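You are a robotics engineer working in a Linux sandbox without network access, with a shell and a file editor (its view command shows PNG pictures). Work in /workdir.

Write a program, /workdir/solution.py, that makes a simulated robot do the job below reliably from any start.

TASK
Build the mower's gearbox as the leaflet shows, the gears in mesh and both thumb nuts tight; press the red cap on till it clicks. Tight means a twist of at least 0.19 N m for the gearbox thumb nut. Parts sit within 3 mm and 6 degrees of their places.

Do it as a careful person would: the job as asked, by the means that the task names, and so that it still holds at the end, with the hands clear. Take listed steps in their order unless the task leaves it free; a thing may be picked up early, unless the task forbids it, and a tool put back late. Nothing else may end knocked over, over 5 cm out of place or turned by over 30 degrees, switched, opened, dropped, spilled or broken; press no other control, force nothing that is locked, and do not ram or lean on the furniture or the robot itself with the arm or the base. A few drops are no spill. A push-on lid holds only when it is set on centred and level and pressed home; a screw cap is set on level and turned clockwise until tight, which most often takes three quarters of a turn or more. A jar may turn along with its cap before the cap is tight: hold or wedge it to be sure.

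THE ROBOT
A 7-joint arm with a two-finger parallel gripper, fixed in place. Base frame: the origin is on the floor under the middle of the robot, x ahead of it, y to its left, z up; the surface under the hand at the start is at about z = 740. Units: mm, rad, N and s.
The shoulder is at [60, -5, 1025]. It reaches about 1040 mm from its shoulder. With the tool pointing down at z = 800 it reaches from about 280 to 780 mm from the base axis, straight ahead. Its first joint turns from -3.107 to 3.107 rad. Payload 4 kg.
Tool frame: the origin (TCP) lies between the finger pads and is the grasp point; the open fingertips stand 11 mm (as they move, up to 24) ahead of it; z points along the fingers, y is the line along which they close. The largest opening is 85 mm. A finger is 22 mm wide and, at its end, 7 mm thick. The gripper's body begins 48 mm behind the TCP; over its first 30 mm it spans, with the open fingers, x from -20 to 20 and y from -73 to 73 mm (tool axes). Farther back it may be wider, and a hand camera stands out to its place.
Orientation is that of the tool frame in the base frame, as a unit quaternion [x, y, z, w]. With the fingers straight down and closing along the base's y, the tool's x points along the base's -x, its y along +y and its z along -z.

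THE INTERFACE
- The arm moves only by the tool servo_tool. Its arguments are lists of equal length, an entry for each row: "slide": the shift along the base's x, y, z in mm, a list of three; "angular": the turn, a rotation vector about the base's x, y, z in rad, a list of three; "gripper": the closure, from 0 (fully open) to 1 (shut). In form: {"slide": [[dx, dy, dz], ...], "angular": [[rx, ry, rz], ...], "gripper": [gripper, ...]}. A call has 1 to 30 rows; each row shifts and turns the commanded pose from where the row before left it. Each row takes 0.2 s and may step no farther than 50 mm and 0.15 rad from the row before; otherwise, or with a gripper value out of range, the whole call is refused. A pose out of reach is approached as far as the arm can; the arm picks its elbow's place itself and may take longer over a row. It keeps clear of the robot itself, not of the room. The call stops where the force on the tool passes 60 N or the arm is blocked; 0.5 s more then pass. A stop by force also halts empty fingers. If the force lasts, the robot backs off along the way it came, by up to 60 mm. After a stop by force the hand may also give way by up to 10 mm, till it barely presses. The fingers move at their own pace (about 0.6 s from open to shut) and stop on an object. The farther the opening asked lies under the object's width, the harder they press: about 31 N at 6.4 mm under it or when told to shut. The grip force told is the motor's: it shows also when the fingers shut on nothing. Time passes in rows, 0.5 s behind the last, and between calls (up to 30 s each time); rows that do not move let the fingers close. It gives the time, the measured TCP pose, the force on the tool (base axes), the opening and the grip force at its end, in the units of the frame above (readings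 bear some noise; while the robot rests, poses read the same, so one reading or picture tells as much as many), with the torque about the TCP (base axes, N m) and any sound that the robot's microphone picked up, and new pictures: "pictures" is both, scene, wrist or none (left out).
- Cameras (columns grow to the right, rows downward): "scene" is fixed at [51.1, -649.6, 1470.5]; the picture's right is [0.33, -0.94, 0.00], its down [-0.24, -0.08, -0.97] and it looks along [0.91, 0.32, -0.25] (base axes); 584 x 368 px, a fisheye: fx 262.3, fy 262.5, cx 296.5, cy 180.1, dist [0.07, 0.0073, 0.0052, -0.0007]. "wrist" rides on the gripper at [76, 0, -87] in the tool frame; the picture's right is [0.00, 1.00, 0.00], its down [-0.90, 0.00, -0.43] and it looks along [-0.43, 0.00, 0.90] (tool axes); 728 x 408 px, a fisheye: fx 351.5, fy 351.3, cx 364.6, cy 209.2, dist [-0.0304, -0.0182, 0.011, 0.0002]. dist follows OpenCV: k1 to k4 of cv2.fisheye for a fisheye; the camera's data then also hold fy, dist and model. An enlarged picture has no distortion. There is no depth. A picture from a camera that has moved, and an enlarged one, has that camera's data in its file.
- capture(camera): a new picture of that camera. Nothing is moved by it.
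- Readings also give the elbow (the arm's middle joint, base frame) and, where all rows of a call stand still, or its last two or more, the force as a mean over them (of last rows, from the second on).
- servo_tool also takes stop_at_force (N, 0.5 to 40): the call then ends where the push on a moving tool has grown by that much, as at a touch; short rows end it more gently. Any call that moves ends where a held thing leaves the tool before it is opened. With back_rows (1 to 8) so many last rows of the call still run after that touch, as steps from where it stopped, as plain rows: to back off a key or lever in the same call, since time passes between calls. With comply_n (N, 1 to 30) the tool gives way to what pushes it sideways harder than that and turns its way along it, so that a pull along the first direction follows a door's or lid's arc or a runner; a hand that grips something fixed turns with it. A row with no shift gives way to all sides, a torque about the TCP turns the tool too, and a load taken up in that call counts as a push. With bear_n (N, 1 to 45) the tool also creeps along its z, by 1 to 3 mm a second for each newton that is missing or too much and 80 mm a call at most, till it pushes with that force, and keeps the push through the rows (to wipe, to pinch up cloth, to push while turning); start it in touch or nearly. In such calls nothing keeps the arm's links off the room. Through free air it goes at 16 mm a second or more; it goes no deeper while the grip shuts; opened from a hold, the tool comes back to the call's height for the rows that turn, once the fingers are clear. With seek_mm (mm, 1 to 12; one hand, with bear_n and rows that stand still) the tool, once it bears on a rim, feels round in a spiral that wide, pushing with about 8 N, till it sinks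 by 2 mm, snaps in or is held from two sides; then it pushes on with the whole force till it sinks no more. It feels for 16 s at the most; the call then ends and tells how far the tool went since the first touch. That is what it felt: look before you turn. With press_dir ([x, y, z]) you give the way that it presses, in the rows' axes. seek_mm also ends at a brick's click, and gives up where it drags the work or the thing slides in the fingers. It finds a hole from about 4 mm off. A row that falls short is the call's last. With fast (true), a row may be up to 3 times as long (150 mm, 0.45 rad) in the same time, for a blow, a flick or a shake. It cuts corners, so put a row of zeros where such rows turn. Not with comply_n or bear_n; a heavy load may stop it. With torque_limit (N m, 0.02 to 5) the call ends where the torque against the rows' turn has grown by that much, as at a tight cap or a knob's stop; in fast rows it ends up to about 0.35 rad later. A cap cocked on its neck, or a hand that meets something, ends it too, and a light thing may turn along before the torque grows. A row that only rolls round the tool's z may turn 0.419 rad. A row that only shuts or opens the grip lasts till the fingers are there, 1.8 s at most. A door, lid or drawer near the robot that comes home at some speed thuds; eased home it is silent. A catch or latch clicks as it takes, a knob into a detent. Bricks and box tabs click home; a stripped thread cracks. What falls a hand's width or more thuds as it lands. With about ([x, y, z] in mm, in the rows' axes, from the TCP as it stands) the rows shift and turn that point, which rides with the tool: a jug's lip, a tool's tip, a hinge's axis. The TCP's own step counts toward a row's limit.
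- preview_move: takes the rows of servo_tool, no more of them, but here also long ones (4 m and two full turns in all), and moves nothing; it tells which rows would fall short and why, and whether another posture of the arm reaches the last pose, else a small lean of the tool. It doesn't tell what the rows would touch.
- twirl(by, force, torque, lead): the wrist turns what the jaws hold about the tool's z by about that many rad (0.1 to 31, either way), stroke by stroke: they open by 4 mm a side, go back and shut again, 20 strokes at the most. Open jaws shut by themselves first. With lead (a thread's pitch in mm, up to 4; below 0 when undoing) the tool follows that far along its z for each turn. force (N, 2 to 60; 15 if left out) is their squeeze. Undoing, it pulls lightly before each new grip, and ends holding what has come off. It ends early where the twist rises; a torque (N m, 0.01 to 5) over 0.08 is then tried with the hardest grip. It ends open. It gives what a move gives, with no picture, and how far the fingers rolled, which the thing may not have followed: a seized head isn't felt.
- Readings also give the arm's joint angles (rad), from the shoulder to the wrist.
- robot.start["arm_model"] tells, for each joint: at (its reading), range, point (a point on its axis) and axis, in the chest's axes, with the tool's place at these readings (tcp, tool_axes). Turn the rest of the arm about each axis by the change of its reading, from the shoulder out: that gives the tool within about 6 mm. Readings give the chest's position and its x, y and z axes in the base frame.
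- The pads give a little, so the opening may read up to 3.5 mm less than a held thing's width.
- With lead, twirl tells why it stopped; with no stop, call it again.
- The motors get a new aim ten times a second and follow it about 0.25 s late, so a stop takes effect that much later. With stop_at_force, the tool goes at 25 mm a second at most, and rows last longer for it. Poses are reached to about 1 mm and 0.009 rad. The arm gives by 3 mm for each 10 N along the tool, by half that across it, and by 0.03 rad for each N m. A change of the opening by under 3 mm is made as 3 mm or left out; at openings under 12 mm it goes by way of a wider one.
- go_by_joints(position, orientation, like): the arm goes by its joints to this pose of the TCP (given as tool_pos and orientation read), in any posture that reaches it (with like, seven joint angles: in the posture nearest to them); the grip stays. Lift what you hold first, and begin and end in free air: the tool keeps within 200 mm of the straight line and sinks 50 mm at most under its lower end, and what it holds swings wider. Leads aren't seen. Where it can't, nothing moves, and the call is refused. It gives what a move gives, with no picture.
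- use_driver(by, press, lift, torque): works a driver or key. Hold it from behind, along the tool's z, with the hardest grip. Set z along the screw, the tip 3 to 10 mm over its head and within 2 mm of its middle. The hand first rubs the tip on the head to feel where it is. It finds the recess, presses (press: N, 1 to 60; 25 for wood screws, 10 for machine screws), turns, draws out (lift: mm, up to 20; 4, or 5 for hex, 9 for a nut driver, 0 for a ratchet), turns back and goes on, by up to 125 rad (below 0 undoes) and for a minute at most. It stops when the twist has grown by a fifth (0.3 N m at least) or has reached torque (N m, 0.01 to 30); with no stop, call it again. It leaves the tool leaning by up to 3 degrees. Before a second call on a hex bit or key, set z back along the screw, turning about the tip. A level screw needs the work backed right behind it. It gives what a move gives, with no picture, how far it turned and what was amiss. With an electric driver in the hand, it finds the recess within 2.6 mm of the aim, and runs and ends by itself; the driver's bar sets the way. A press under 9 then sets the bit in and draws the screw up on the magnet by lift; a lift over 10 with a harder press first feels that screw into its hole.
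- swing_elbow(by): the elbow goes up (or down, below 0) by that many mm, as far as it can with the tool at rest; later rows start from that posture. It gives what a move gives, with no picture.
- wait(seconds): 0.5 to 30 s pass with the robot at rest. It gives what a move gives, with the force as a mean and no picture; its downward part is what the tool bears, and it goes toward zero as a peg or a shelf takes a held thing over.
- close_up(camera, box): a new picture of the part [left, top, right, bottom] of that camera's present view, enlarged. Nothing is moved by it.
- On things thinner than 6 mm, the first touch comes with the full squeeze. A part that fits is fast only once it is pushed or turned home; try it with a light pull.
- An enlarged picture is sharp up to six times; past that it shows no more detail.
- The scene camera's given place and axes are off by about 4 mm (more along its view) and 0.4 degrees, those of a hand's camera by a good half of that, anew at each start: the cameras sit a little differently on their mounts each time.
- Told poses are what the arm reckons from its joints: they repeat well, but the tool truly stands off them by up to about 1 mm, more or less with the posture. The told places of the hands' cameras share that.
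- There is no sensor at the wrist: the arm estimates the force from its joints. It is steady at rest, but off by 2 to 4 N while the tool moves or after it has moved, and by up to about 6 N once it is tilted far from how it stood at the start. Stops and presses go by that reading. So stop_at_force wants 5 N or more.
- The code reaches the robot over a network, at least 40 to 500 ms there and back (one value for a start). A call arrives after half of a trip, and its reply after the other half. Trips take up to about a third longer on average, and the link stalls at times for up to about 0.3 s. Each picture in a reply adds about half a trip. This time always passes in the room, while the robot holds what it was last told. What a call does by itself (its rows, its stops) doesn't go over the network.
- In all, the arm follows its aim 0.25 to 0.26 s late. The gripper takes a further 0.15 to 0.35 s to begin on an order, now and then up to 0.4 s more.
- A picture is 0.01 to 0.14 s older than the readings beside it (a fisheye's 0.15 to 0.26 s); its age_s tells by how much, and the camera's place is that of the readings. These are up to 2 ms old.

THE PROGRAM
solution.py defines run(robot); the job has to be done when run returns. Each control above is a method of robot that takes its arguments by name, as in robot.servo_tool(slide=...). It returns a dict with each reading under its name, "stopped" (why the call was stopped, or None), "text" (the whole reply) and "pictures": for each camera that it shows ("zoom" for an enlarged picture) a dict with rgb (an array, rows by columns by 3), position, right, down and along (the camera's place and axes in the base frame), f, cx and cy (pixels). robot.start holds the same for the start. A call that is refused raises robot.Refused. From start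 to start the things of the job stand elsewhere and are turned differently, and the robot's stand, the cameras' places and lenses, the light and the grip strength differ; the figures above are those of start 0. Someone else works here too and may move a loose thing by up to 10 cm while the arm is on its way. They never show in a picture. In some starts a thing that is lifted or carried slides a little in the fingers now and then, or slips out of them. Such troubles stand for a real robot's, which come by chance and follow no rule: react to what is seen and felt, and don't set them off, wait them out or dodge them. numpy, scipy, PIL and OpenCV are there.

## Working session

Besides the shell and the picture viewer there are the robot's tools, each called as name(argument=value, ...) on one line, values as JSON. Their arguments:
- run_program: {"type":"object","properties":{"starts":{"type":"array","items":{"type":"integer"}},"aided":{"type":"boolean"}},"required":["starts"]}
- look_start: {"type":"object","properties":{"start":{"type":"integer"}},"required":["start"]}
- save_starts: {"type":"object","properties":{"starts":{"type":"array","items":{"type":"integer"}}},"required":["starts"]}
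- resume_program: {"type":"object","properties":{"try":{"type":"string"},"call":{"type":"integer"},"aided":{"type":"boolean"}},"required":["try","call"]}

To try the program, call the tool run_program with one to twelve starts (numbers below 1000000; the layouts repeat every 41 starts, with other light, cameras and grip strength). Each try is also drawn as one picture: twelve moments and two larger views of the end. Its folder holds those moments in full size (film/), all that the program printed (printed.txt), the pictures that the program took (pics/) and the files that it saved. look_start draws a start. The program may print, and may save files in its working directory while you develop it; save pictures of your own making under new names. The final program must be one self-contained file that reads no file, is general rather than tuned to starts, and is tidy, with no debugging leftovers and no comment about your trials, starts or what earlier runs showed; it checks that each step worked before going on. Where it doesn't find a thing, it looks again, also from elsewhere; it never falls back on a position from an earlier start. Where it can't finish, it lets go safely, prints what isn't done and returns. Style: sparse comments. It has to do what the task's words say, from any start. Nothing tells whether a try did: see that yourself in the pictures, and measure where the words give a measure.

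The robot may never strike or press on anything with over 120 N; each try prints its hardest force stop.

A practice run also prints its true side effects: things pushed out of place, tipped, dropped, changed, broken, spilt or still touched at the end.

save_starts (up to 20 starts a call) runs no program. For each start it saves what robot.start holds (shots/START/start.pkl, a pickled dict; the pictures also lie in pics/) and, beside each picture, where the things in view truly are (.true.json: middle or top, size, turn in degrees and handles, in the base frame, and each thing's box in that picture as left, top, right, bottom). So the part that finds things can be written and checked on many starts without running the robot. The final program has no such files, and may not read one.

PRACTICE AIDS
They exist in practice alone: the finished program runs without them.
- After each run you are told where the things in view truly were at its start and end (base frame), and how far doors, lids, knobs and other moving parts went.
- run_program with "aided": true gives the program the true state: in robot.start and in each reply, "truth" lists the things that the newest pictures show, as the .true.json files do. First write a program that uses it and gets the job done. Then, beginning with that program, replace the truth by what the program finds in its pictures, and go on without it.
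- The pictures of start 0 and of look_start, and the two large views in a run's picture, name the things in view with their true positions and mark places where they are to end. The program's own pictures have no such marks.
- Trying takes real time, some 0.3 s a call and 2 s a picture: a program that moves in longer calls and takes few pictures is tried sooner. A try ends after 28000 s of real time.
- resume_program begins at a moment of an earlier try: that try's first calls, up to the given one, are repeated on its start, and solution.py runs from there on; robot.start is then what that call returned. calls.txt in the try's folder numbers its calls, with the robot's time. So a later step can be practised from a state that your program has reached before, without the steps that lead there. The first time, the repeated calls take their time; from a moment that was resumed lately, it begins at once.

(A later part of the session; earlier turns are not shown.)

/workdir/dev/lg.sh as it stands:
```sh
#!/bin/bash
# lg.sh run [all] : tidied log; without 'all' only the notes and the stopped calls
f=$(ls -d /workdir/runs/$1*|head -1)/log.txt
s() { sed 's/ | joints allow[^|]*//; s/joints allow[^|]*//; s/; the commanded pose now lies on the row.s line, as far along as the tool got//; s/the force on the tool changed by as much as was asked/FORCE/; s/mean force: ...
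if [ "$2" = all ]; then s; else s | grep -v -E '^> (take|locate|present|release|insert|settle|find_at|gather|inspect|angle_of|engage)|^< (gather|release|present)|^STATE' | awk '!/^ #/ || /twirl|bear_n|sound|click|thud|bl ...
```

```bash
cd /workdir; for s in 0 1 2 4 5; do echo "== $s"; grep -E "rows \[ ?-?0\. +-?0\. +25" runs/020_start$s/log.txt | sed 's/.* g\([0-9.]*\) .* w \([0-9.]*\) \([0-9.]*\).*/\2:\3/' | tr '\n' ' '; echo; done; dev/lg.sh 020_start1 | grep -E "=====|phase|find_at|twirl|bear" | cut -c1-170 | sed 's/{.*}//' | tail -52
```

```text
== 0
26.9:30.2 27.3:29.8 8.0:31.0 8.0:30.7 
== 1
27.2:21.8 26.9:21.5 8.2:21.7 8.2:22.4 11.9:13.9 11.9:15.7 20.7:21.4 11.9:16.5 21.8:21.8 21.1:21.4 40.5:21.7 40.5:21.7 29.6:21.6 21.8:21.2 21.8:21.1 11.9:17.6 25.8:21.1 25.8:21.2 25.8:21.6 25.8:21.3 55.8:21.9 19.7:21.8 
== 2
26.8:31.8 27.6:32.1 8.1:32.4 8.1:32.8 12.0:20.7 12.0:19.7 20.8:32.0 12.0:25.1 21.6:32.0 21.6:32.1 40.3:32.6 40.3:31.8 29.9:32.6 22.1:32.3 20.8:32.0 12.0:23.9 26.0:31.5 26.0:31.8 26.0:32.7 26.0:32.5 55.9:32.3 55.9:31.9 20.0:33.2 
== 4
26.8:38.6 27.6:43.0 8.1:43.6 8.1:43.6 12.0:32.5 12.0:32.1 20.8:42.8 11.6:34.4 21.6:43.4 21.6:43.0 40.4:43.4 40.4:43.4 29.6:43.2 21.2:38.7 21.6:42.7 12.0:36.2 25.6:43.4 25.6:42.9 26.0:43.0 26.0:42.8 55.6:42.7 19.6:43.9 
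== 5
27.3:24.4 26.8:23.1 7.9:34.4 7.9:34.8 11.7:26.7 12.1:25.9 20.9:27.9 12.1:29.5 21.6:27.1 22.0:26.7 40.5:24.2 40.5:24.7 29.7:27.8 21.6:24.5 22.0:28.0 12.1:29.3 
 phase double gear 12 16.9 contrast 0.52 true [-277.4 -169.7 752. ] tilt 0 z [740.0, 764.0] yaw 77
 phase double gear 28 12.4 contrast 0.49 true [120.8 -0.2 861. ] tilt 0 z [849.0, 873.0] yaw -46
< find_at <double gear [120.2 -0.6 802.7] tilt 0 trust 0.77> 3s
===== 12 bronze gear t 846.2
 phase output shaft 6 47.5 contrast 0.27 true [180.8 0.7 796. ] tilt 0 z [756.0, 836.0] yaw 135
 phase double gear 12 10.6 contrast 0.45 true [121.8 -0.2 804. ] tilt 0 z [792.0, 816.0] yaw -50
 phase bronze gear 6 55.2 contrast 0.37 true [180.8 0.7 861. ] tilt 1 z [850.0, 871.0] yaw 265
 phase bronze gear 28 1.3 contrast 0.51 true [180.8 0.7 861. ] tilt 1 z [850.0, 871.0] yaw 265
< find_at <bronze gear [180.3 0.2 813.9] tilt 0 trust 0.69> 2s
===== 13 long spacer t 912.4
< find_at <long spacer [ 60.5 -0.1 813.9] tilt 0 trust 0.79> 2s
===== 14 short spacer t 976.0
< find_at <short spacer [121.2 0.6 820.7] tilt 0 trust 0.52> 2s
===== 15 cover t 1029.0
< find_at <cover [100.3 1. 838.1] tilt 0 trust 0.60> 2s
===== 16 thumb nut t 1080.5
 #571 t1205 twirl  -> [-47.1 0.3 882.2] F [-0.7, 1.5, -0.4] w 38.8 0.2 | fingers rolled: 6.004 | strokes: 4
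< find_at <thumb nut [-46.1 -0.1 854.9] tilt 0 trust 0.52> 2s
 #580 t1281 twirl  -> [-46.9 0.1 880.9] F [-1.2, 1.0, 0.2] w 38.8 0.2 | fingers rolled: 14.835 | strokes: 6
< find_at <thumb nut [-46.4 0.2 850.4] tilt 0 trust 0.44> 12s
 #598 t1396 twirl  -> [-46.7 0.3 876.2] F [-0.3, 2.4, 0.5] w 38.8 0.0 | fingers rolled: 14.835 | strokes: 6
< find_at <thumb nut [-46.5 0.4 846. ] tilt 0 trust 0.32> 2s
 #609 t1433 twirl  -> [-57. -12.1 906.7] F [-0.7, 1.8, 0.8] w 0.0 17.8 | fingers rolled: 0.0 | strokes: 0 | stopped: 
< find_at <thumb nut [-46.3 0.5 848.9] tilt 0 trust 0.52> 2s
 #619 t1479 twirl  -> [-46.8 -0.2 876.1] F [0.4, 1.7, 0.6] w 38.8 0.1 | fingers rolled: 1.571 | strokes: 3 | stopped:
< find_at <thumb nut [-47.1 -0.5 848.9] tilt 0 trust 0.35> 2s
 #630 t1514 twirl  -> [-47.9 -2.7 919.3] F [0.0, 0.6, 0.1] w 0.0 18.0 | fingers rolled: 0.0 | strokes: 0 | stopped: t
< find_at <thumb nut [-46.1 1. 848.9] tilt 0 trust 0.53> 1s
 #640 t1555 twirl  -> [-46.8 0.3 877.2] F [0.3, 1.7, 0.3] w 38.8 0.1 | fingers rolled: 0.297 | strokes: 2 | stopped: 
 #641 t1616 twirl  -> [-46.7 0.1 878.1] F [-0.3, 1.4, -0.7] w 38.8 0.0 | fingers rolled: 6.109 | strokes: 7 | stopped
< find_at <thumb nut [-46.6 -0.1 847.8] tilt 0 trust 0.51> 2s
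===== 17 thumb nut t 1619.8
 #690 t1752 twirl  -> [247. 0.9 881. ] F [-0.6, 1.5, -0.1] w 38.8 0.0 | fingers rolled: 6.004 | strokes: 4
< find_at <thumb nut [247.2 0.5 854. ] tilt 0 trust 0.44> 7s
 #706 t1844 twirl  -> [247.2 1.2 879.3] F [-0.4, 2.1, -0.2] w 38.8 0.0 | fingers rolled: 14.992 | strokes: 6
< find_at <thumb nut [247. 1. 849.] tilt 0 trust 0.47> 2s
 #717 t1879 twirl  -> [244.7 -0.3 928.1] F [1.0, 1.5, 1.3] w 0.0 17.7 | fingers rolled: 0.0 | strokes: 0 | stopped: t
< find_at <thumb nut [247.1 1.4 849.4] tilt 0 trust 0.32> 1s
 #727 t1972 twirl  -> [246.8 0.3 874.3] F [-1.1, 2.6, 0.6] w 38.4 0.0 | fingers rolled: 14.992 | strokes: 6
< find_at <thumb nut [246.2 0.1 848.7] tilt 0 trust 0.48> 1s
 #737 t2005 twirl  -> [244.4 -0.9 927.1] F [-0.5, 2.0, 1.1] w 0.0 17.2 | fingers rolled: 0.0 | strokes: 0 | stopped: 
< find_at <thumb nut [247.1 1.2 847.7] tilt 0 trust 0.38> 1s
 #747 t2061 twirl  -> [247.4 0.3 876.5] F [0.2, 2.2, -0.1] w 38.8 0.0 | fingers rolled: 2.007 | strokes: 4 | stopped:
 #748 t2104 twirl  -> [247.6 0.7 876.8] F [-0.1, 2.3, -0.1] w 38.4 0.1 | fingers rolled: 4.887 | strokes: 5 | stopped
< find_at <thumb nut [246.3 -0.1 848.8] tilt 0 trust 0.50> 1s
===== 18 pulley t 2108.4
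 phase input shaft 6 2.5 contrast 0.26 true [ 0.8 1. 810. ] tilt 0 z [756.0, 864.0] yaw 155
 phase pulley 6 32.6 contrast 0.24 no truth
< find_at <pulley [ 0.8 0.5 845.3] tilt 0 trust 0.62> 2s
===== 19 red cap t 2179.0
 #810 t2231 8 rows [0. 0. 0.] [0. 0. 0.] g0.86  -> [ -0.2 0.8 878. ] F [-6.6, 2.3, 22.4] w 19.7 21.9 | heard: snap
< find_at <red cap [ 0.5 -0.3 861.6] tilt 0 trust 0.79> 2s
```

```bash
cd /workdir; dev/lg.sh 020_start1 all | sed -n '/#600 /,/#610 /p' | cut -c1-260; for s in 1 2 4; do dev/lg.sh 020_start$s all | grep twirl | sed "s/{.*}//; s/F \[[^]]*\]//" | cut -c1-230 | tail -12; echo; done
```

```text
 #600 t1400 wait {'seconds': 0.5} -> [-46.9 0.2 946.6] F [0.5, 2.0, -1.7] w 38.8 0.1 
 #601 look v120 [-47. 0. 847.]
< find_at <thumb nut [-46.5 0.4 846. ] tilt 0 trust 0.32> 2s
 #602 t1403 30 rows [ 0.1 0.1 -29.9] [ -0.7 -0.6 -215. ] g0.54 -> [-46.2 -0.8 942.3] F [0.3, 2.0, 0.8] w 38.8 0.1 out of reach, approached as far as the arm can: row 6 (row 6: joint 6, 7 at its end (1 is at the shoulder); short by 1.0 mm and 0.14 rad)
 #603 t1404 2 rows [ 0. 0. -2.1] [ 0. -0. -14.8] g0.54 -> [-46.2 -0.6 941.7] F [0.2, 1.7, 0.9] w 38.8 0.1 out of reach, approached as far as the arm can: row 1 (row 1: joint 6, 7 at its end (1 is at the shoulder); short by 1.0 mm and 0.122 rad)
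 #604 t1405 swing_elbow {'by': 150} -> [-46.2 -0.6 941.7] F [0.3, 1.4, 1.0] w 38.8 0.0 out of reach, approached as far as the arm can: row 1
 #605 t1421 go_by_joints {'position': [468.4, -23.0, 941.7], 'orientation': [0.569, 0.822, -0.001, -0.001], 'like': [-0.05575725632063373, 0.35045775105507015, 0.0, 1.7854967892325389, 0.0007808931846559899, 1.0083892543366144, 1.9859698091485656]} -> [-46.6 -
 #606 t1425 23 rows [ 1. 0.4 -26.9] [ 0.3 -0.1 159.6] g0.54 -> [-47.5 -2.4 919. ] F [0.4, 0.4, 1.4] w 38.8 0.0 out of reach, approached as far as the arm can: row 18 (row 18: joint 6, 7 at its end (1 is at the shoulder); short by 2.0 mm and 0.14 rad)
 #607 t1427 3 rows [0. 0. 0.] [0. 0. 0.] g0.55 -> [-47.8 -2.5 919. ] F [0.2, 0.1, 1.5] w 38.8 0.0 
 #608 t1430 12 rows [ 2.8 -0.8 -44.4] [-0.1 0.2 25.8] g0.55 {'stop_at_force': 8} -> [-57.1 -12.1 906.6] F [-0.8, 1.9, 1.0] w 38.8 0.1 
 #609 t1433 twirl {'by': 15, 'force': 20, 'torque': 0.33, 'lead': 1.25} -> [-57. -12.1 906.7] F [-0.7, 1.8, 0.8] w 0.0 17.8 | fingers rolled: 0.0 | strokes: 0 | stopped: the jaws are shut, and hold nothing
 #610 t1434 9 rows [ 0. 0. 70.] [0. 0. 0.] g1.00 -> [-58.2 -14.1 936.9] F [-0.8, 1.9, -0.5] w 0.0 17.2 out of reach, approached as far as the arm can: row 5 (row 5: joint 6, 7 at its end (1 is at the shoulder); short by 9.0 mm and 0.0 rad)
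 #609 t1433 twirl  -> [-57. -12.1 906.7]  w 0.0 17.8 | fingers rolled: 0.0 | strokes: 0 | stopped: the jaws are shut, and hold nothing
 #619 t1479 twirl  -> [-46.8 -0.2 876.1]  w 38.8 0.1 | fingers rolled: 1.571 | strokes: 3 | stopped: it turns too hard, or the strokes slip, at about 0.32 N m
 #630 t1514 twirl  -> [-47.9 -2.7 919.3]  w 0.0 18.0 | fingers rolled: 0.0 | strokes: 0 | stopped: the jaws are shut, and hold nothing
 #640 t1555 twirl  -> [-46.8 0.3 877.2]  w 38.8 0.1 | fingers rolled: 0.297 | strokes: 2 | stopped: the twist at the wrist rose to the torque asked for
 #641 t1616 twirl  -> [-46.7 0.1 878.1]  w 38.8 0.0 | fingers rolled: 6.109 | strokes: 7 | stopped: the twist at the wrist rose to the torque asked for
 #690 t1752 twirl  -> [247. 0.9 881. ]  w 38.8 0.0 | fingers rolled: 6.004 | strokes: 4
 #706 t1844 twirl  -> [247.2 1.2 879.3]  w 38.8 0.0 | fingers rolled: 14.992 | strokes: 6
 #717 t1879 twirl  -> [244.7 -0.3 928.1]  w 0.0 17.7 | fingers rolled: 0.0 | strokes: 0 | stopped: the jaws are shut, and hold nothing
 #727 t1972 twirl  -> [246.8 0.3 874.3]  w 38.4 0.0 | fingers rolled: 14.992 | strokes: 6
 #737 t2005 twirl  -> [244.4 -0.9 927.1]  w 0.0 17.2 | fingers rolled: 0.0 | strokes: 0 | stopped: the jaws are shut, and hold nothing
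 #747 t2061 twirl  -> [247.4 0.3 876.5]  w 38.8 0.0 | fingers rolled: 2.007 | strokes: 4 | stopped: the twist at the wrist rose to the torque asked for
 #748 t2104 twirl  -> [247.6 0.7 876.8]  w 38.4 0.1 | fingers rolled: 4.887 | strokes: 5 | stopped: the twist at the wrist rose to the torque asked for

 #558 t1360 twirl  -> [-46.6 -0.4 881.4]  w 38.5 0.0 | fingers rolled: 14.486 | strokes: 6
 #573 t1470 twirl  -> [-46.6 -0.3 878.1]  w 38.5 0.0 | fingers rolled: 14.486 | strokes: 6
 #584 t1507 twirl  -> [-47.1 -2.6 923.2]  w 0.0 23.5 | fingers rolled: 0.0 | strokes: 0 | stopped: the jaws are shut, and hold nothing
 #594 t1567 twirl  -> [-46.3 -0.4 875.6]  w 38.5 0.2 | fingers rolled: 3.037 | strokes: 4 | stopped: the twist at the wrist rose to the torque asked for
 #595 t1579 twirl  -> [-46.1 -0.1 875.7]  w 38.5 0.1 | fingers rolled: 0.035 | strokes: 2 | stopped: the twist at the wrist rose to the torque asked for
 #646 t1730 twirl  -> [247.4 0. 883. ]  w 38.5 0.0 | fingers rolled: 6.004 | strokes: 4
 #661 t1824 twirl  -> [247.3 -0.4 879.2]  w 38.5 0.0 | fingers rolled: 14.661 | strokes: 6
 #672 t1862 twirl  -> [247. -1.7 932.1]  w 0.0 27.1 | fingers rolled: 0.0 | strokes: 0 | stopped: the jaws are shut, and hold nothing
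 #682 t1958 twirl  -> [247.7 -0.2 875.2]  w 38.5 0.0 | fingers rolled: 14.661 | strokes: 6
 #693 t1996 twirl  -> [246. -0.8 930. ]  w 0.0 24.0 | fingers rolled: 0.0 | strokes: 0 | stopped: the jaws are shut, and hold nothing
 #703 t2056 twirl  -> [247.2 0.1 877.1]  w 38.5 0.0 | fingers rolled: 2.321 | strokes: 4 | stopped: the twist at the wrist rose to the torque asked for
 #704 t2068 twirl  -> [247.2 0.1 877.2]  w 38.5 0.0 | fingers rolled: 0.017 | strokes: 2 | stopped: the twist at the wrist rose to the torque asked for

 #566 t1145 twirl  -> [-52.3 -14.5 903.3]  w 0.0 32.7 | fingers rolled: 0.0 | strokes: 0 | stopped: the jaws are shut, and hold nothing
 #576 t1235 twirl  -> [-47.1 -0.1 875.7]  w 38.0 0.1 | fingers rolled: 14.312 | strokes: 6
 #587 t1270 twirl  -> [-52.5 -14. 901.2]  w 0.0 33.9 | fingers rolled: 0.0 | strokes: 0 | stopped: the jaws are shut, and hold nothing
 #597 t1325 twirl  -> [-47.4 0.1 876.7]  w 38.4 0.1 | fingers rolled: 3.316 | strokes: 4 | stopped: the twist at the wrist rose to the torque asked for
 #598 t1337 twirl  -> [-47.4 0.1 876.8]  w 38.4 0.1 | fingers rolled: 0.0 | strokes: 2 | stopped: the twist at the wrist rose to the torque asked for
 #649 t1456 twirl  -> [246.9 0.1 882.5]  w 38.4 0.0 | fingers rolled: 6.004 | strokes: 4
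 #662 t1539 twirl  -> [246.4 0.2 880.8]  w 38.4 0.1 | fingers rolled: 14.992 | strokes: 6
 #672 t1571 twirl  -> [244.1 -2.9 925.9]  w 0.0 32.6 | fingers rolled: 0.0 | strokes: 0 | stopped: the jaws are shut, and hold nothing
 #694 t1684 twirl  -> [246.9 0.3 879.5]  w 38.4 0.0 | fingers rolled: 14.992 | strokes: 6
 #704 t1716 twirl  -> [244.8 -2. 926.1]  w 0.0 32.4 | fingers rolled: 0.0 | strokes: 0 | stopped: the jaws are shut, and hold nothing
 #714 t1760 twirl  -> [246.4 0.3 878. ]  w 38.4 0.1 | fingers rolled: 1.868 | strokes: 3 | stopped: the twist at the wrist rose to the torque asked for
 #715 t1771 twirl  -> [246.6 0.1 878.1]  w 38.4 0.1 | fingers rolled: 0.0 | strokes: 2 | stopped: the twist at the wrist rose to the torque asked for
```

```bash
cd /workdir && ls dev dev/src && wc -l dev/src/* && cat dev/mk.sh dev/mkres.sh dev/lg.sh && cat dev/src/10_geom* dev/src/20_shape*
```

```text
dev:
a.png
b.png
ba.py
c.png
c1.py
c2.py
cal24.pkl
cal24b.pkl
devlib.py
dims.py
dims2.py
dv.py
e1.py
e2.py
e3.py
e4.py
h2.py
h3.py
h4.py
h5.py
hand1.py
leaf.png
lg.sh
m_scene_0.png
m_scene_12.png
m_scene_18.png
m_scene_6.png
m_wrist_0.png
m_wrist_12.png
m_wrist_18.png
m_wrist_6.png
mk.sh
mkres.sh
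mont.py
n1.py
n2.py
n3.py
n4.py
p1.py
p2.py
p3.py
p4.py
p5.py
rect.py
s1.py
s2.py
s3.py
s4.py
s5.py
scatter.png
src
tri.py
tstat.py
xlib.py

dev/src:
10_geom.py
20_shape.py
22_fixtures.py
25_hand.py
30_view.py
50_arm.py
55_motion.py
60_world.py
70_grip.py
75_hand.py
78_fetch.py
80_build.py
  162 dev/src/10_geom.py
  189 dev/src/20_shape.py
  127 dev/src/22_fixtures.py
   72 dev/src/25_hand.py
  284 dev/src/30_view.py
  163 dev/src/50_arm.py
   84 dev/src/55_motion.py
  358 dev/src/60_world.py
   94 dev/src/70_grip.py
  127 dev/src/75_hand.py
  122 dev/src/78_fetch.py
  287 dev/src/80_build.py
 2069 total
#!/bin/bash
# usage: mk.sh [extra files...]  -> solution.py
cd /workdir
first=1
: > solution.py
for f in dev/src/*.py "$@"; do
  [ $first = 1 ] || echo >> solution.py
  first=0
  cat $f >> solution.py
done
python -m py_compile solution.py && wc -l solution.py
#!/bin/bash
# mkres.sh statefile script
cd /workdir
python -c "
import pickle,sys
s=pickle.load(open('$1','rb')); import base64,zlib; print('STATE=pickle.loads(zlib.decompress(base64.b64decode(%r)))'%base64.b64encode(zlib.compress(pickle.dumps(s)))); print('resume at call',s['nc'],file=sys.stderr)" > /tmp/res.py
dev/mk.sh dev/devlib.py /tmp/res.py $2
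#!/bin/bash
# lg.sh run [all] : tidied log; without 'all' only the notes and the stopped calls
f=$(ls -d /workdir/runs/$1*|head -1)/log.txt
s() { sed 's/ | joints allow[^|]*//; s/joints allow[^|]*//; s/; the commanded pose now lies on the row.s line, as far along as the tool got//; s/the force on the tool changed by as much as was asked/FORCE/; s/mean force: \[[^]]*\]//; s/ T \[[^]]*\]//; s/  */ /g' $f; }
if [ "$2" = all ]; then s; else s | grep -v -E '^> (take|locate|present|release|insert|settle|find_at|gather|inspect|angle_of|engage)|^< (gather|release|present)|^STATE' | awk '!/^ #/ || /twirl|bear_n|sound|click|thud|blocked|passed|left the/'; fi
"""Builds the mower gearbox as its leaflet shows, guided by the hand camera."""
from functools import cached_property, lru_cache

import cv2
import numpy as np
from scipy.spatial.transform import Rotation

PI = np.pi
EX, EY, UP = np.eye(3)
BENCH_Z, PLATE_Z, FLOOR_Z, RIM_Z = 740.0, 748.0, 770.0, 826.0


class Failed(Exception):
    """A step did not work."""


# ---------------------------------------------------------------- geometry

def vec(*values):
    return np.array(values, float)


def unit(v):
    return v / (np.linalg.norm(v, axis=-1, keepdims=True) + 1e-12)


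def wrap(angle, period=2 * PI):
    return (angle + period / 2) % period - period / 2


def turn(rotvec):
    return cv2.Rodrigues(np.asarray(rotvec, float))[0]


def rotvec_of(R):
    return Rotation.from_matrix(R).as_rotvec()


def heading(v):
    return np.arctan2(v[1], v[0])


def polar(radius, angle, z=0.0):
    return np.stack(np.broadcast_arrays(radius * np.cos(angle), radius * np.sin(angle), z), -1)


def grid(*axes):
    return np.stack(np.meshgrid(*axes, indexing="ij"), -1).reshape(-1, len(axes)).astype(float)


def span(half, step):
    n = int(round(half / step))
    return np.arange(-n, n + 1) * step


class Pose:
    def __init__(self, p=(0, 0, 0), R=None):
        self.p = np.array(p, float)
        self.R = np.eye(3) if R is None else R

    @staticmethod
    def flat(x, y, z, yaw=0.0):
        return Pose((x, y, z), turn(UP * yaw))

    def __call__(self, points):
        return np.asarray(points, float) @ self.R.T + self.p

    def __matmul__(self, other):
        return Pose(self(other.p), self.R @ other.R)

    @property
    def inv(self):
        return Pose(-self.R.T @ self.p, self.R.T)

    @property
    def axis(self):
        return self.R[:, 2]

    @property
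    def yaw(self):
        return heading(self.R[:, 0])

    def moved(self, shift):
        return Pose(self.p + shift, self.R)

    def turned(self, rotvec, about):
        R = turn(rotvec)
        return Pose(about + R @ (self.p - about), R @ self.R)


def raised(pose, z, spin=0.0):
    """The upright pose brought to a height and turned about its axis."""
    return pose.moved(UP * (z - pose.p[2])) @ Pose.flat(0, 0, 0, spin)


def ring(centre, radius, step):
    angle = np.linspace(0, 2 * PI, int(np.clip(2 * PI * radius / step, 10, 96)), endpoint=False)
    return polar(radius, angle) + centre, polar(1.0, angle + PI / 2)


def polyline(corners, step):
    points, tangents = [], []
    for a, b in zip(corners[:-1], corners[1:]):
        n = max(1, int(np.linalg.norm(b - a) / step))
        points.append(a + (b - a) * ((np.arange(n) + 0.5) / n)[:, None])
        tangents.append(np.tile(unit(b - a), (n, 1)))
    return np.vstack(points), np.vstack(tangents)


def join(pieces):
    return tuple(np.concatenate(column) for column in zip(*pieces))


def rounded_box(x0, x1, y0, y1, radius, facets=6):
    middles = [(x1 - radius, y1 - radius), (x0 + radius, y1 - radius), (x0 + radius, y0 + radius), (x1 - radius, y0 + radius)]
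    return np.vstack([polar(radius, (k + np.linspace(0, 1, facets + 1)) * PI / 2)[:, :2] + middle
                      for k, middle in enumerate(middles)])


def rectangle(x0, x1, y0, y1):
    return np.array([(x0, y0), (x1, y0), (x1, y1), (x0, y1)], float)


def circle(x, y, radius):
    return polar(radius, np.arange(24) * PI / 12)[:, :2] + (x, y)


def level(outline, z):
    return np.c_[outline, np.full(len(outline), z)]


def loop(outline, z):
    return level(np.vstack([outline, outline[:1]]), z)


def prism(outline, z0, z1):
    return np.vstack([level(outline, z0), level(outline, z1)])


def fill(image, points, value):
    hull = cv2.convexHull(np.round(np.clip(points, -2e4, 2e4) * 8).astype(np.int32))
    cv2.fillConvexPoly(image, hull, value, shift=3)


def disc(radius):
    return cv2.getStructuringElement(cv2.MORPH_ELLIPSE, (2 * int(round(radius)) + 1,) * 2)


class HeightMap:
    def __init__(self, blocks, low, high, cell, ground):
        self.low, self.cell = np.array(low[:2], float), cell
        self.z = np.full(((np.array(high[:2]) - self.low) / cell + 1).astype(int)[::-1], ground, np.float32)
        for block in sorted(blocks, key=lambda b: b[:, 2].max()):
            fill(self.z, (block[:, :2] - self.low) / cell, float(block[:, 2].max()))

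    def at(self, points, z=None):
        cells = np.round((points[..., :2] - self.low) / self.cell).astype(int)
        cells = np.clip(cells, 0, np.array(self.z.shape[::-1]) - 1)
        return (self.z if z is None else z)[cells[..., 1], cells[..., 0]]

    def grown(self, margin):
        return cv2.dilate(self.z, disc(margin / self.cell))

# ---------------------------------------------------------------- part models

COLOURS = ("brass", "orange", "red", "cream", "black", "steel", "green", "wood", "bench")


class Solid:
    clarity = 1.0  # how much of its outline shows in a good picture; polish and teeth lower it

    def marks(self, eye):
        return *self.edges(eye, self.size / 24), *self.skin(eye, self.size / 18)

    def hides(self, points, eye):
        """Which points the solid hides from the eye, all in its own axes."""
        way = unit(eye - points)
        middle = np.sum((self.centre - points) * way, 1)
        near = np.maximum(middle - self.size / 2, self.slack)
        far = np.minimum(middle + self.size / 2, np.linalg.norm(eye - points, axis=1))
        steps = near[:, None] + np.maximum(far - near, 0)[:, None] * np.linspace(0, 1, 48) ** 2
        return self.holds(points[:, None] + way[:, None] * steps[..., None]).any(1)


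class Shape(Solid):
    """A turned part. The outline runs out along the bottom, up and back in along the top;
    each corner is (radius, height, colour of the next face[, "hex"])."""
    slack = 0.25

    def __init__(self, outline, teeth=(), clarity=1.0):
        self.clarity = clarity
        self.rz = np.array([c[:2] for c in outline], float)
        self.colours = [c[2] for c in outline]
        self.hexagonal = [len(c) > 3 for c in outline]
        self.teeth = teeth
        self.height = self.rz[:, 1].max()
        self.radius = max([self.rz[:, 0].max()] + [t[2] for t in teeth])
        self.size = np.hypot(self.height, 2 * self.radius)
        self.centre = vec(0, 0, self.height / 2)
        self.run = np.roll(self.rz, -1, 0) - self.rz
        self.normal = unit(self.run[:, ::-1] * (1, -1))
        section = np.zeros((int(self.height * 10) + 3, int(self.radius * 10) + 3), np.uint8)
        cv2.fillPoly(section, [np.round((self.rz * 10 + (0, 1)) * 8).astype(np.int32)], 1, shift=3)
        for _, root, tip, z0, z1 in teeth:
            section[int(z0 * 10) + 5:int(z1 * 10) - 20, int(root * 10) - 3:int(tip * 10) - 20] = 1
        self.section = section.astype(bool)

    def holds(self, q):
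        rows = np.clip(np.round(q[..., 2] * 10 + 1).astype(int), 0, self.section.shape[0] - 1)
        cols = np.minimum(np.round(np.hypot(q[..., 0], q[..., 1]) * 10).astype(int), self.section.shape[1] - 1)
        return self.section[rows, cols]

    @cached_property
    def blocks(self):
        """Convex pieces that make up the envelope."""
        levels = np.unique(np.round(np.r_[self.hull[:, 1], np.arange(0, self.height, 14)]))
        pieces = []
        for z0, z1 in zip(levels[:-1], levels[1:]):
            radius = self.width_at(z0 + 0.45, z1 - 0.55) / 2
            if pieces and abs(pieces[-1][0] - radius) < 0.8 and z1 - pieces[-1][1] < 17:
                radius, z0 = max(radius, pieces[-1][0]), pieces.pop()[1]
            pieces.append((radius, z0, z1))
        return [prism(circle(0, 0, radius), z0, z1) for radius, z0, z1 in pieces]

    def edges(self, eye, step):
        """Points and tangents of the round edges and silhouettes that show from the eye."""
        pieces = []
        for i, (r, z) in enumerate(self.rz):
            if r == 0:
                continue
            if not self.hexagonal[i]:
                P, T = ring(UP * z, r, step)
                out = unit(self.normal[i] + self.normal[i - 1])
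                pieces.append((P, T, np.cross(T, UP) * out[0] + UP * out[1]))
            (dr, dz), (nr, nz) = self.run[i], self.normal[i]
            if dz > 2 and not (self.hexagonal[i] and self.hexagonal[(i + 1) % len(self.rz)]):
                cosine = (r * nr - nz * (eye[2] - z)) / (nr * np.hypot(*eye[:2]) + 1e-9)
                for side in (-1, 1) if abs(cosine) < 0.95 else ():
                    a = heading(eye) + side * np.arccos(cosine)
                    P, T = polyline(np.array([polar(r, a, z), polar(r + dr, a, z + dz)]), step)
                    pieces.append((P, T, np.tile(polar(nr, a, nz), (len(P), 1))))
        P, T, out = join(pieces)
        show = ~self.hides(P + 0.2 * out, eye)
        return P[show], T[show]

    def skin(self, eye, step):
        """Surface points that show from the eye, with their colours."""
        pieces = []
        for (r, z), (dr, dz), (nr, nz), colour in zip(self.rz, self.run, self.normal, self.colours):
            length = np.hypot(dr, dz)
            if colour is None or length < 2:
                continue
            n = max(1, int(length / step))
            for t in (np.arange(n) + 0.5) / n:
                P, T = ring(UP * (z + t * dz), r + t * dr, step)
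                out = np.cross(T, UP) * nr + UP * nz
                facing = np.sum(out * unit(eye - P), 1) > 0.3
                pieces.append((P[facing] + 0.15 * out[facing], np.full(facing.sum(), COLOURS.index(colour))))
        P, colour = join(pieces)
        show = ~self.hides(P, eye)
        return P[show], colour[show]

    @lru_cache(maxsize=4096)
    def stock_marks(self, slope, nearness):
        eye, step = turn(EY * slope * 0.05)[:, 2] * 1.2 ** nearness + self.centre, max(self.size / 24, 2.0)
        return *self.edges(eye, step), *self.skin(eye, 1.3 * step)

    def marks(self, eye):
        """Sparse edges and skin, for scoring many poses."""
        way = eye - self.centre
        P, T, S, colour = self.stock_marks(round(np.arccos(unit(way)[2]) / 0.05), round(np.log(np.linalg.norm(way)) / np.log(1.2)))
        R = turn(UP * -heading(way))
        return P @ R, T @ R, S @ R, colour

    def tooth_edges(self, which):
        count, root, tip, _, z = self.teeth[which]
        flank = np.array([(root + 0.8, 1.9, z - 2.5), (tip - 3.2, 1.7, z - 2.5), (tip - 0.2, 0.6, z - 2.5)])
        ridge = np.array([(root + 0.5, 0, z), (tip - 1.2, 0, z)])
        P, T = join([polyline(line, 1.0) for line in (flank, flank * (1, -1, 1), ridge)])
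        spins = [turn(UP * 2 * PI * k / count) for k in range(count)]
        return join([(P @ R.T, T @ R.T) for R in spins])

    def hex_edges(self):
        rings = [(r, z) for (r, z), flag in zip(self.rz, self.hexagonal) if flag]
        r, z = max(rings, key=lambda c: (round(c[0], 1), c[1]))
        corners = polar(r / np.cos(PI / 6), np.arange(7) * PI / 3, z)
        return join([polyline(corners, 0.5)] + [polyline(np.array([c, c - 6 * UP]), 1.0) for c in corners[:6]])

    @cached_property
    def hull(self):
        """(radius, height) corners of the envelope, teeth included."""
        return np.vstack([self.rz] + [[(t[2], t[3]), (t[2], t[4])] for t in self.teeth])

    def width_at(self, z0, z1):
        rows = self.section[max(int(z0 * 10) + 1, 1):int(z1 * 10) + 2]
        radius = np.flatnonzero(rows.any(0)).max(initial=0) / 10
        return 2 * max([radius] + [t[2] for t in self.teeth if t[3] < z1 and t[4] > z0])

    def lowest(self, tilt):
        """Height of the lowest point over the origin, with the axis so far from upright."""
        return np.min(self.hull[:, 1] * np.cos(tilt) - self.hull[:, 0] * np.sin(tilt))

    def resting(self, x, y, z, tilt=0.0, yaw=0.0):
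        R = turn(UP * yaw) @ turn(EY * tilt)
        foot = R @ self.centre * (1, 1, 0)
        return Pose(vec(x, y, z - self.lowest(tilt)) - foot, R)


def sleeve(colour, height):
    return Shape([(7.53, 0, colour), (10.47, 0, colour), (10.95, 0.5, colour), (10.95, height - 0.5, colour),
                  (10.47, height, colour), (7.53, height, colour), (6.22, height - 1.3, None), (6.22, 1.3, colour)])


def pin(colour, radius, height, bevel, clarity):
    return Shape([(0, 0, colour), (radius - bevel, 0, colour), (radius, bevel, colour),
                  (radius, height - bevel, colour), (radius - bevel, height, colour), (0, height, None)], (), clarity)


SHAPES = {
    "bushing": Shape([(7.0, 0, "brass"), (9.0, 0, "brass"), (9.92, 1, "brass"), (9.92, 14, "brass"),
                      (13.94, 14, "brass"), (13.94, 21.5, "brass"), (13.5, 22, "brass"), (7.67, 22, "brass"),
                      (6.17, 20.5, None), (6.17, 0.8, "brass")]),
    "dowel pin": pin("black", 4, 28, 1.2, 1.0),
    "plain shaft": pin("steel", 6, 80, 1.8, 0.72),
    "output shaft": Shape([(0, 0, "steel"), (4.5, 0, "steel"), (5.95, 1.5, "steel"), (5.95, 22.3, "black"),
                           (10.43, 22.3, "black"), (10.43, 48.5, "black"), (7, 48.5, "steel", "hex"),
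                           (7, 66, "steel", "hex"), (5.95, 68.5, "steel", "hex"), (5.95, 68.6, "steel"),
                           (6, 78.1, "steel"), (4.24, 80, "steel"), (0, 80, None)]),
    "input shaft": Shape([(0, 0, "steel"), (4.5, 0, "steel"), (5.95, 1.5, "steel"), (5.95, 22, "steel"),
                          (14.05, 22, None), (14.05, 33.8, "steel"), (5.95, 33.8, "steel"), (5.95, 81.5, "steel"),
                          (4.75, 81.5, "steel", "hex"), (4.75, 96.6, "steel", "hex"), (3.53, 99, "steel", "hex"),
                          (3.53, 99.1, "steel"), (3.53, 107, "steel"), (2.5, 108, "steel"), (0, 108, None)],
                         teeth=[(12, 14.25, 20.7, 22, 33.8)], clarity=0.7),
    "short spacer": sleeve("cream", 9),
    "long spacer": sleeve("orange", 22),
    "double gear": Shape([(7.45, 0, "steel"), (38.1, 0, None), (38.1, 10, "steel"), (14.2, 10, None),
                          (14.2, 24, "steel"), (7.45, 24, "steel"), (6.2, 22.7, None), (6.2, 1.3, "steel")],
                         teeth=[(28, 38.25, 44.7, 0, 10), (12, 14.25, 20.7, 10, 24)], clarity=0.78),
    "bronze gear": Shape([(7.3, 0, "brass", "hex"), (37.9, 0, None), (37.9, 10, "brass"), (14.95, 10, "brass"),
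                          (14.95, 18.2, "brass"), (14.2, 19, "brass"), (7.3, 19, None, "hex")],
                         teeth=[(28, 38.25, 44.7, 0, 10)], clarity=0.85),
    "thumb nut": Shape([(5.35, 0, "brass"), (8.47, 0, "brass"), (8.96, 0.5, "brass"), (8.96, 20, "black"),
                        (12.7, 20, "black"), (12.7, 30.9, "black"), (11.65, 32, "black"), (0, 32, None),
                        (0, 18, None), (4.27, 18, None), (4.27, 1.1, "brass")], clarity=0.85),
    "pulley": Shape([(5, 0, "black", "hex"), (28, 0, None), (28, 1.55, "black"), (20, 7, "black"),
                     (28, 12.45, None), (27.95, 14, "black"), (12.2, 14, "steel"), (12.2, 17, "steel"),
                     (11.37, 17.8, "steel"), (5, 17.8, None, "hex")]),
    "red cap": Shape([(3.6, 0, "red"), (9.9, 0, "red"), (9.9, 9, "red"), (9.5, 9, "red"), (9.5, 12.5, "red"),
                      (0, 12.5, None), (0, 9, None), (3.6, 9, None)]),
}
```

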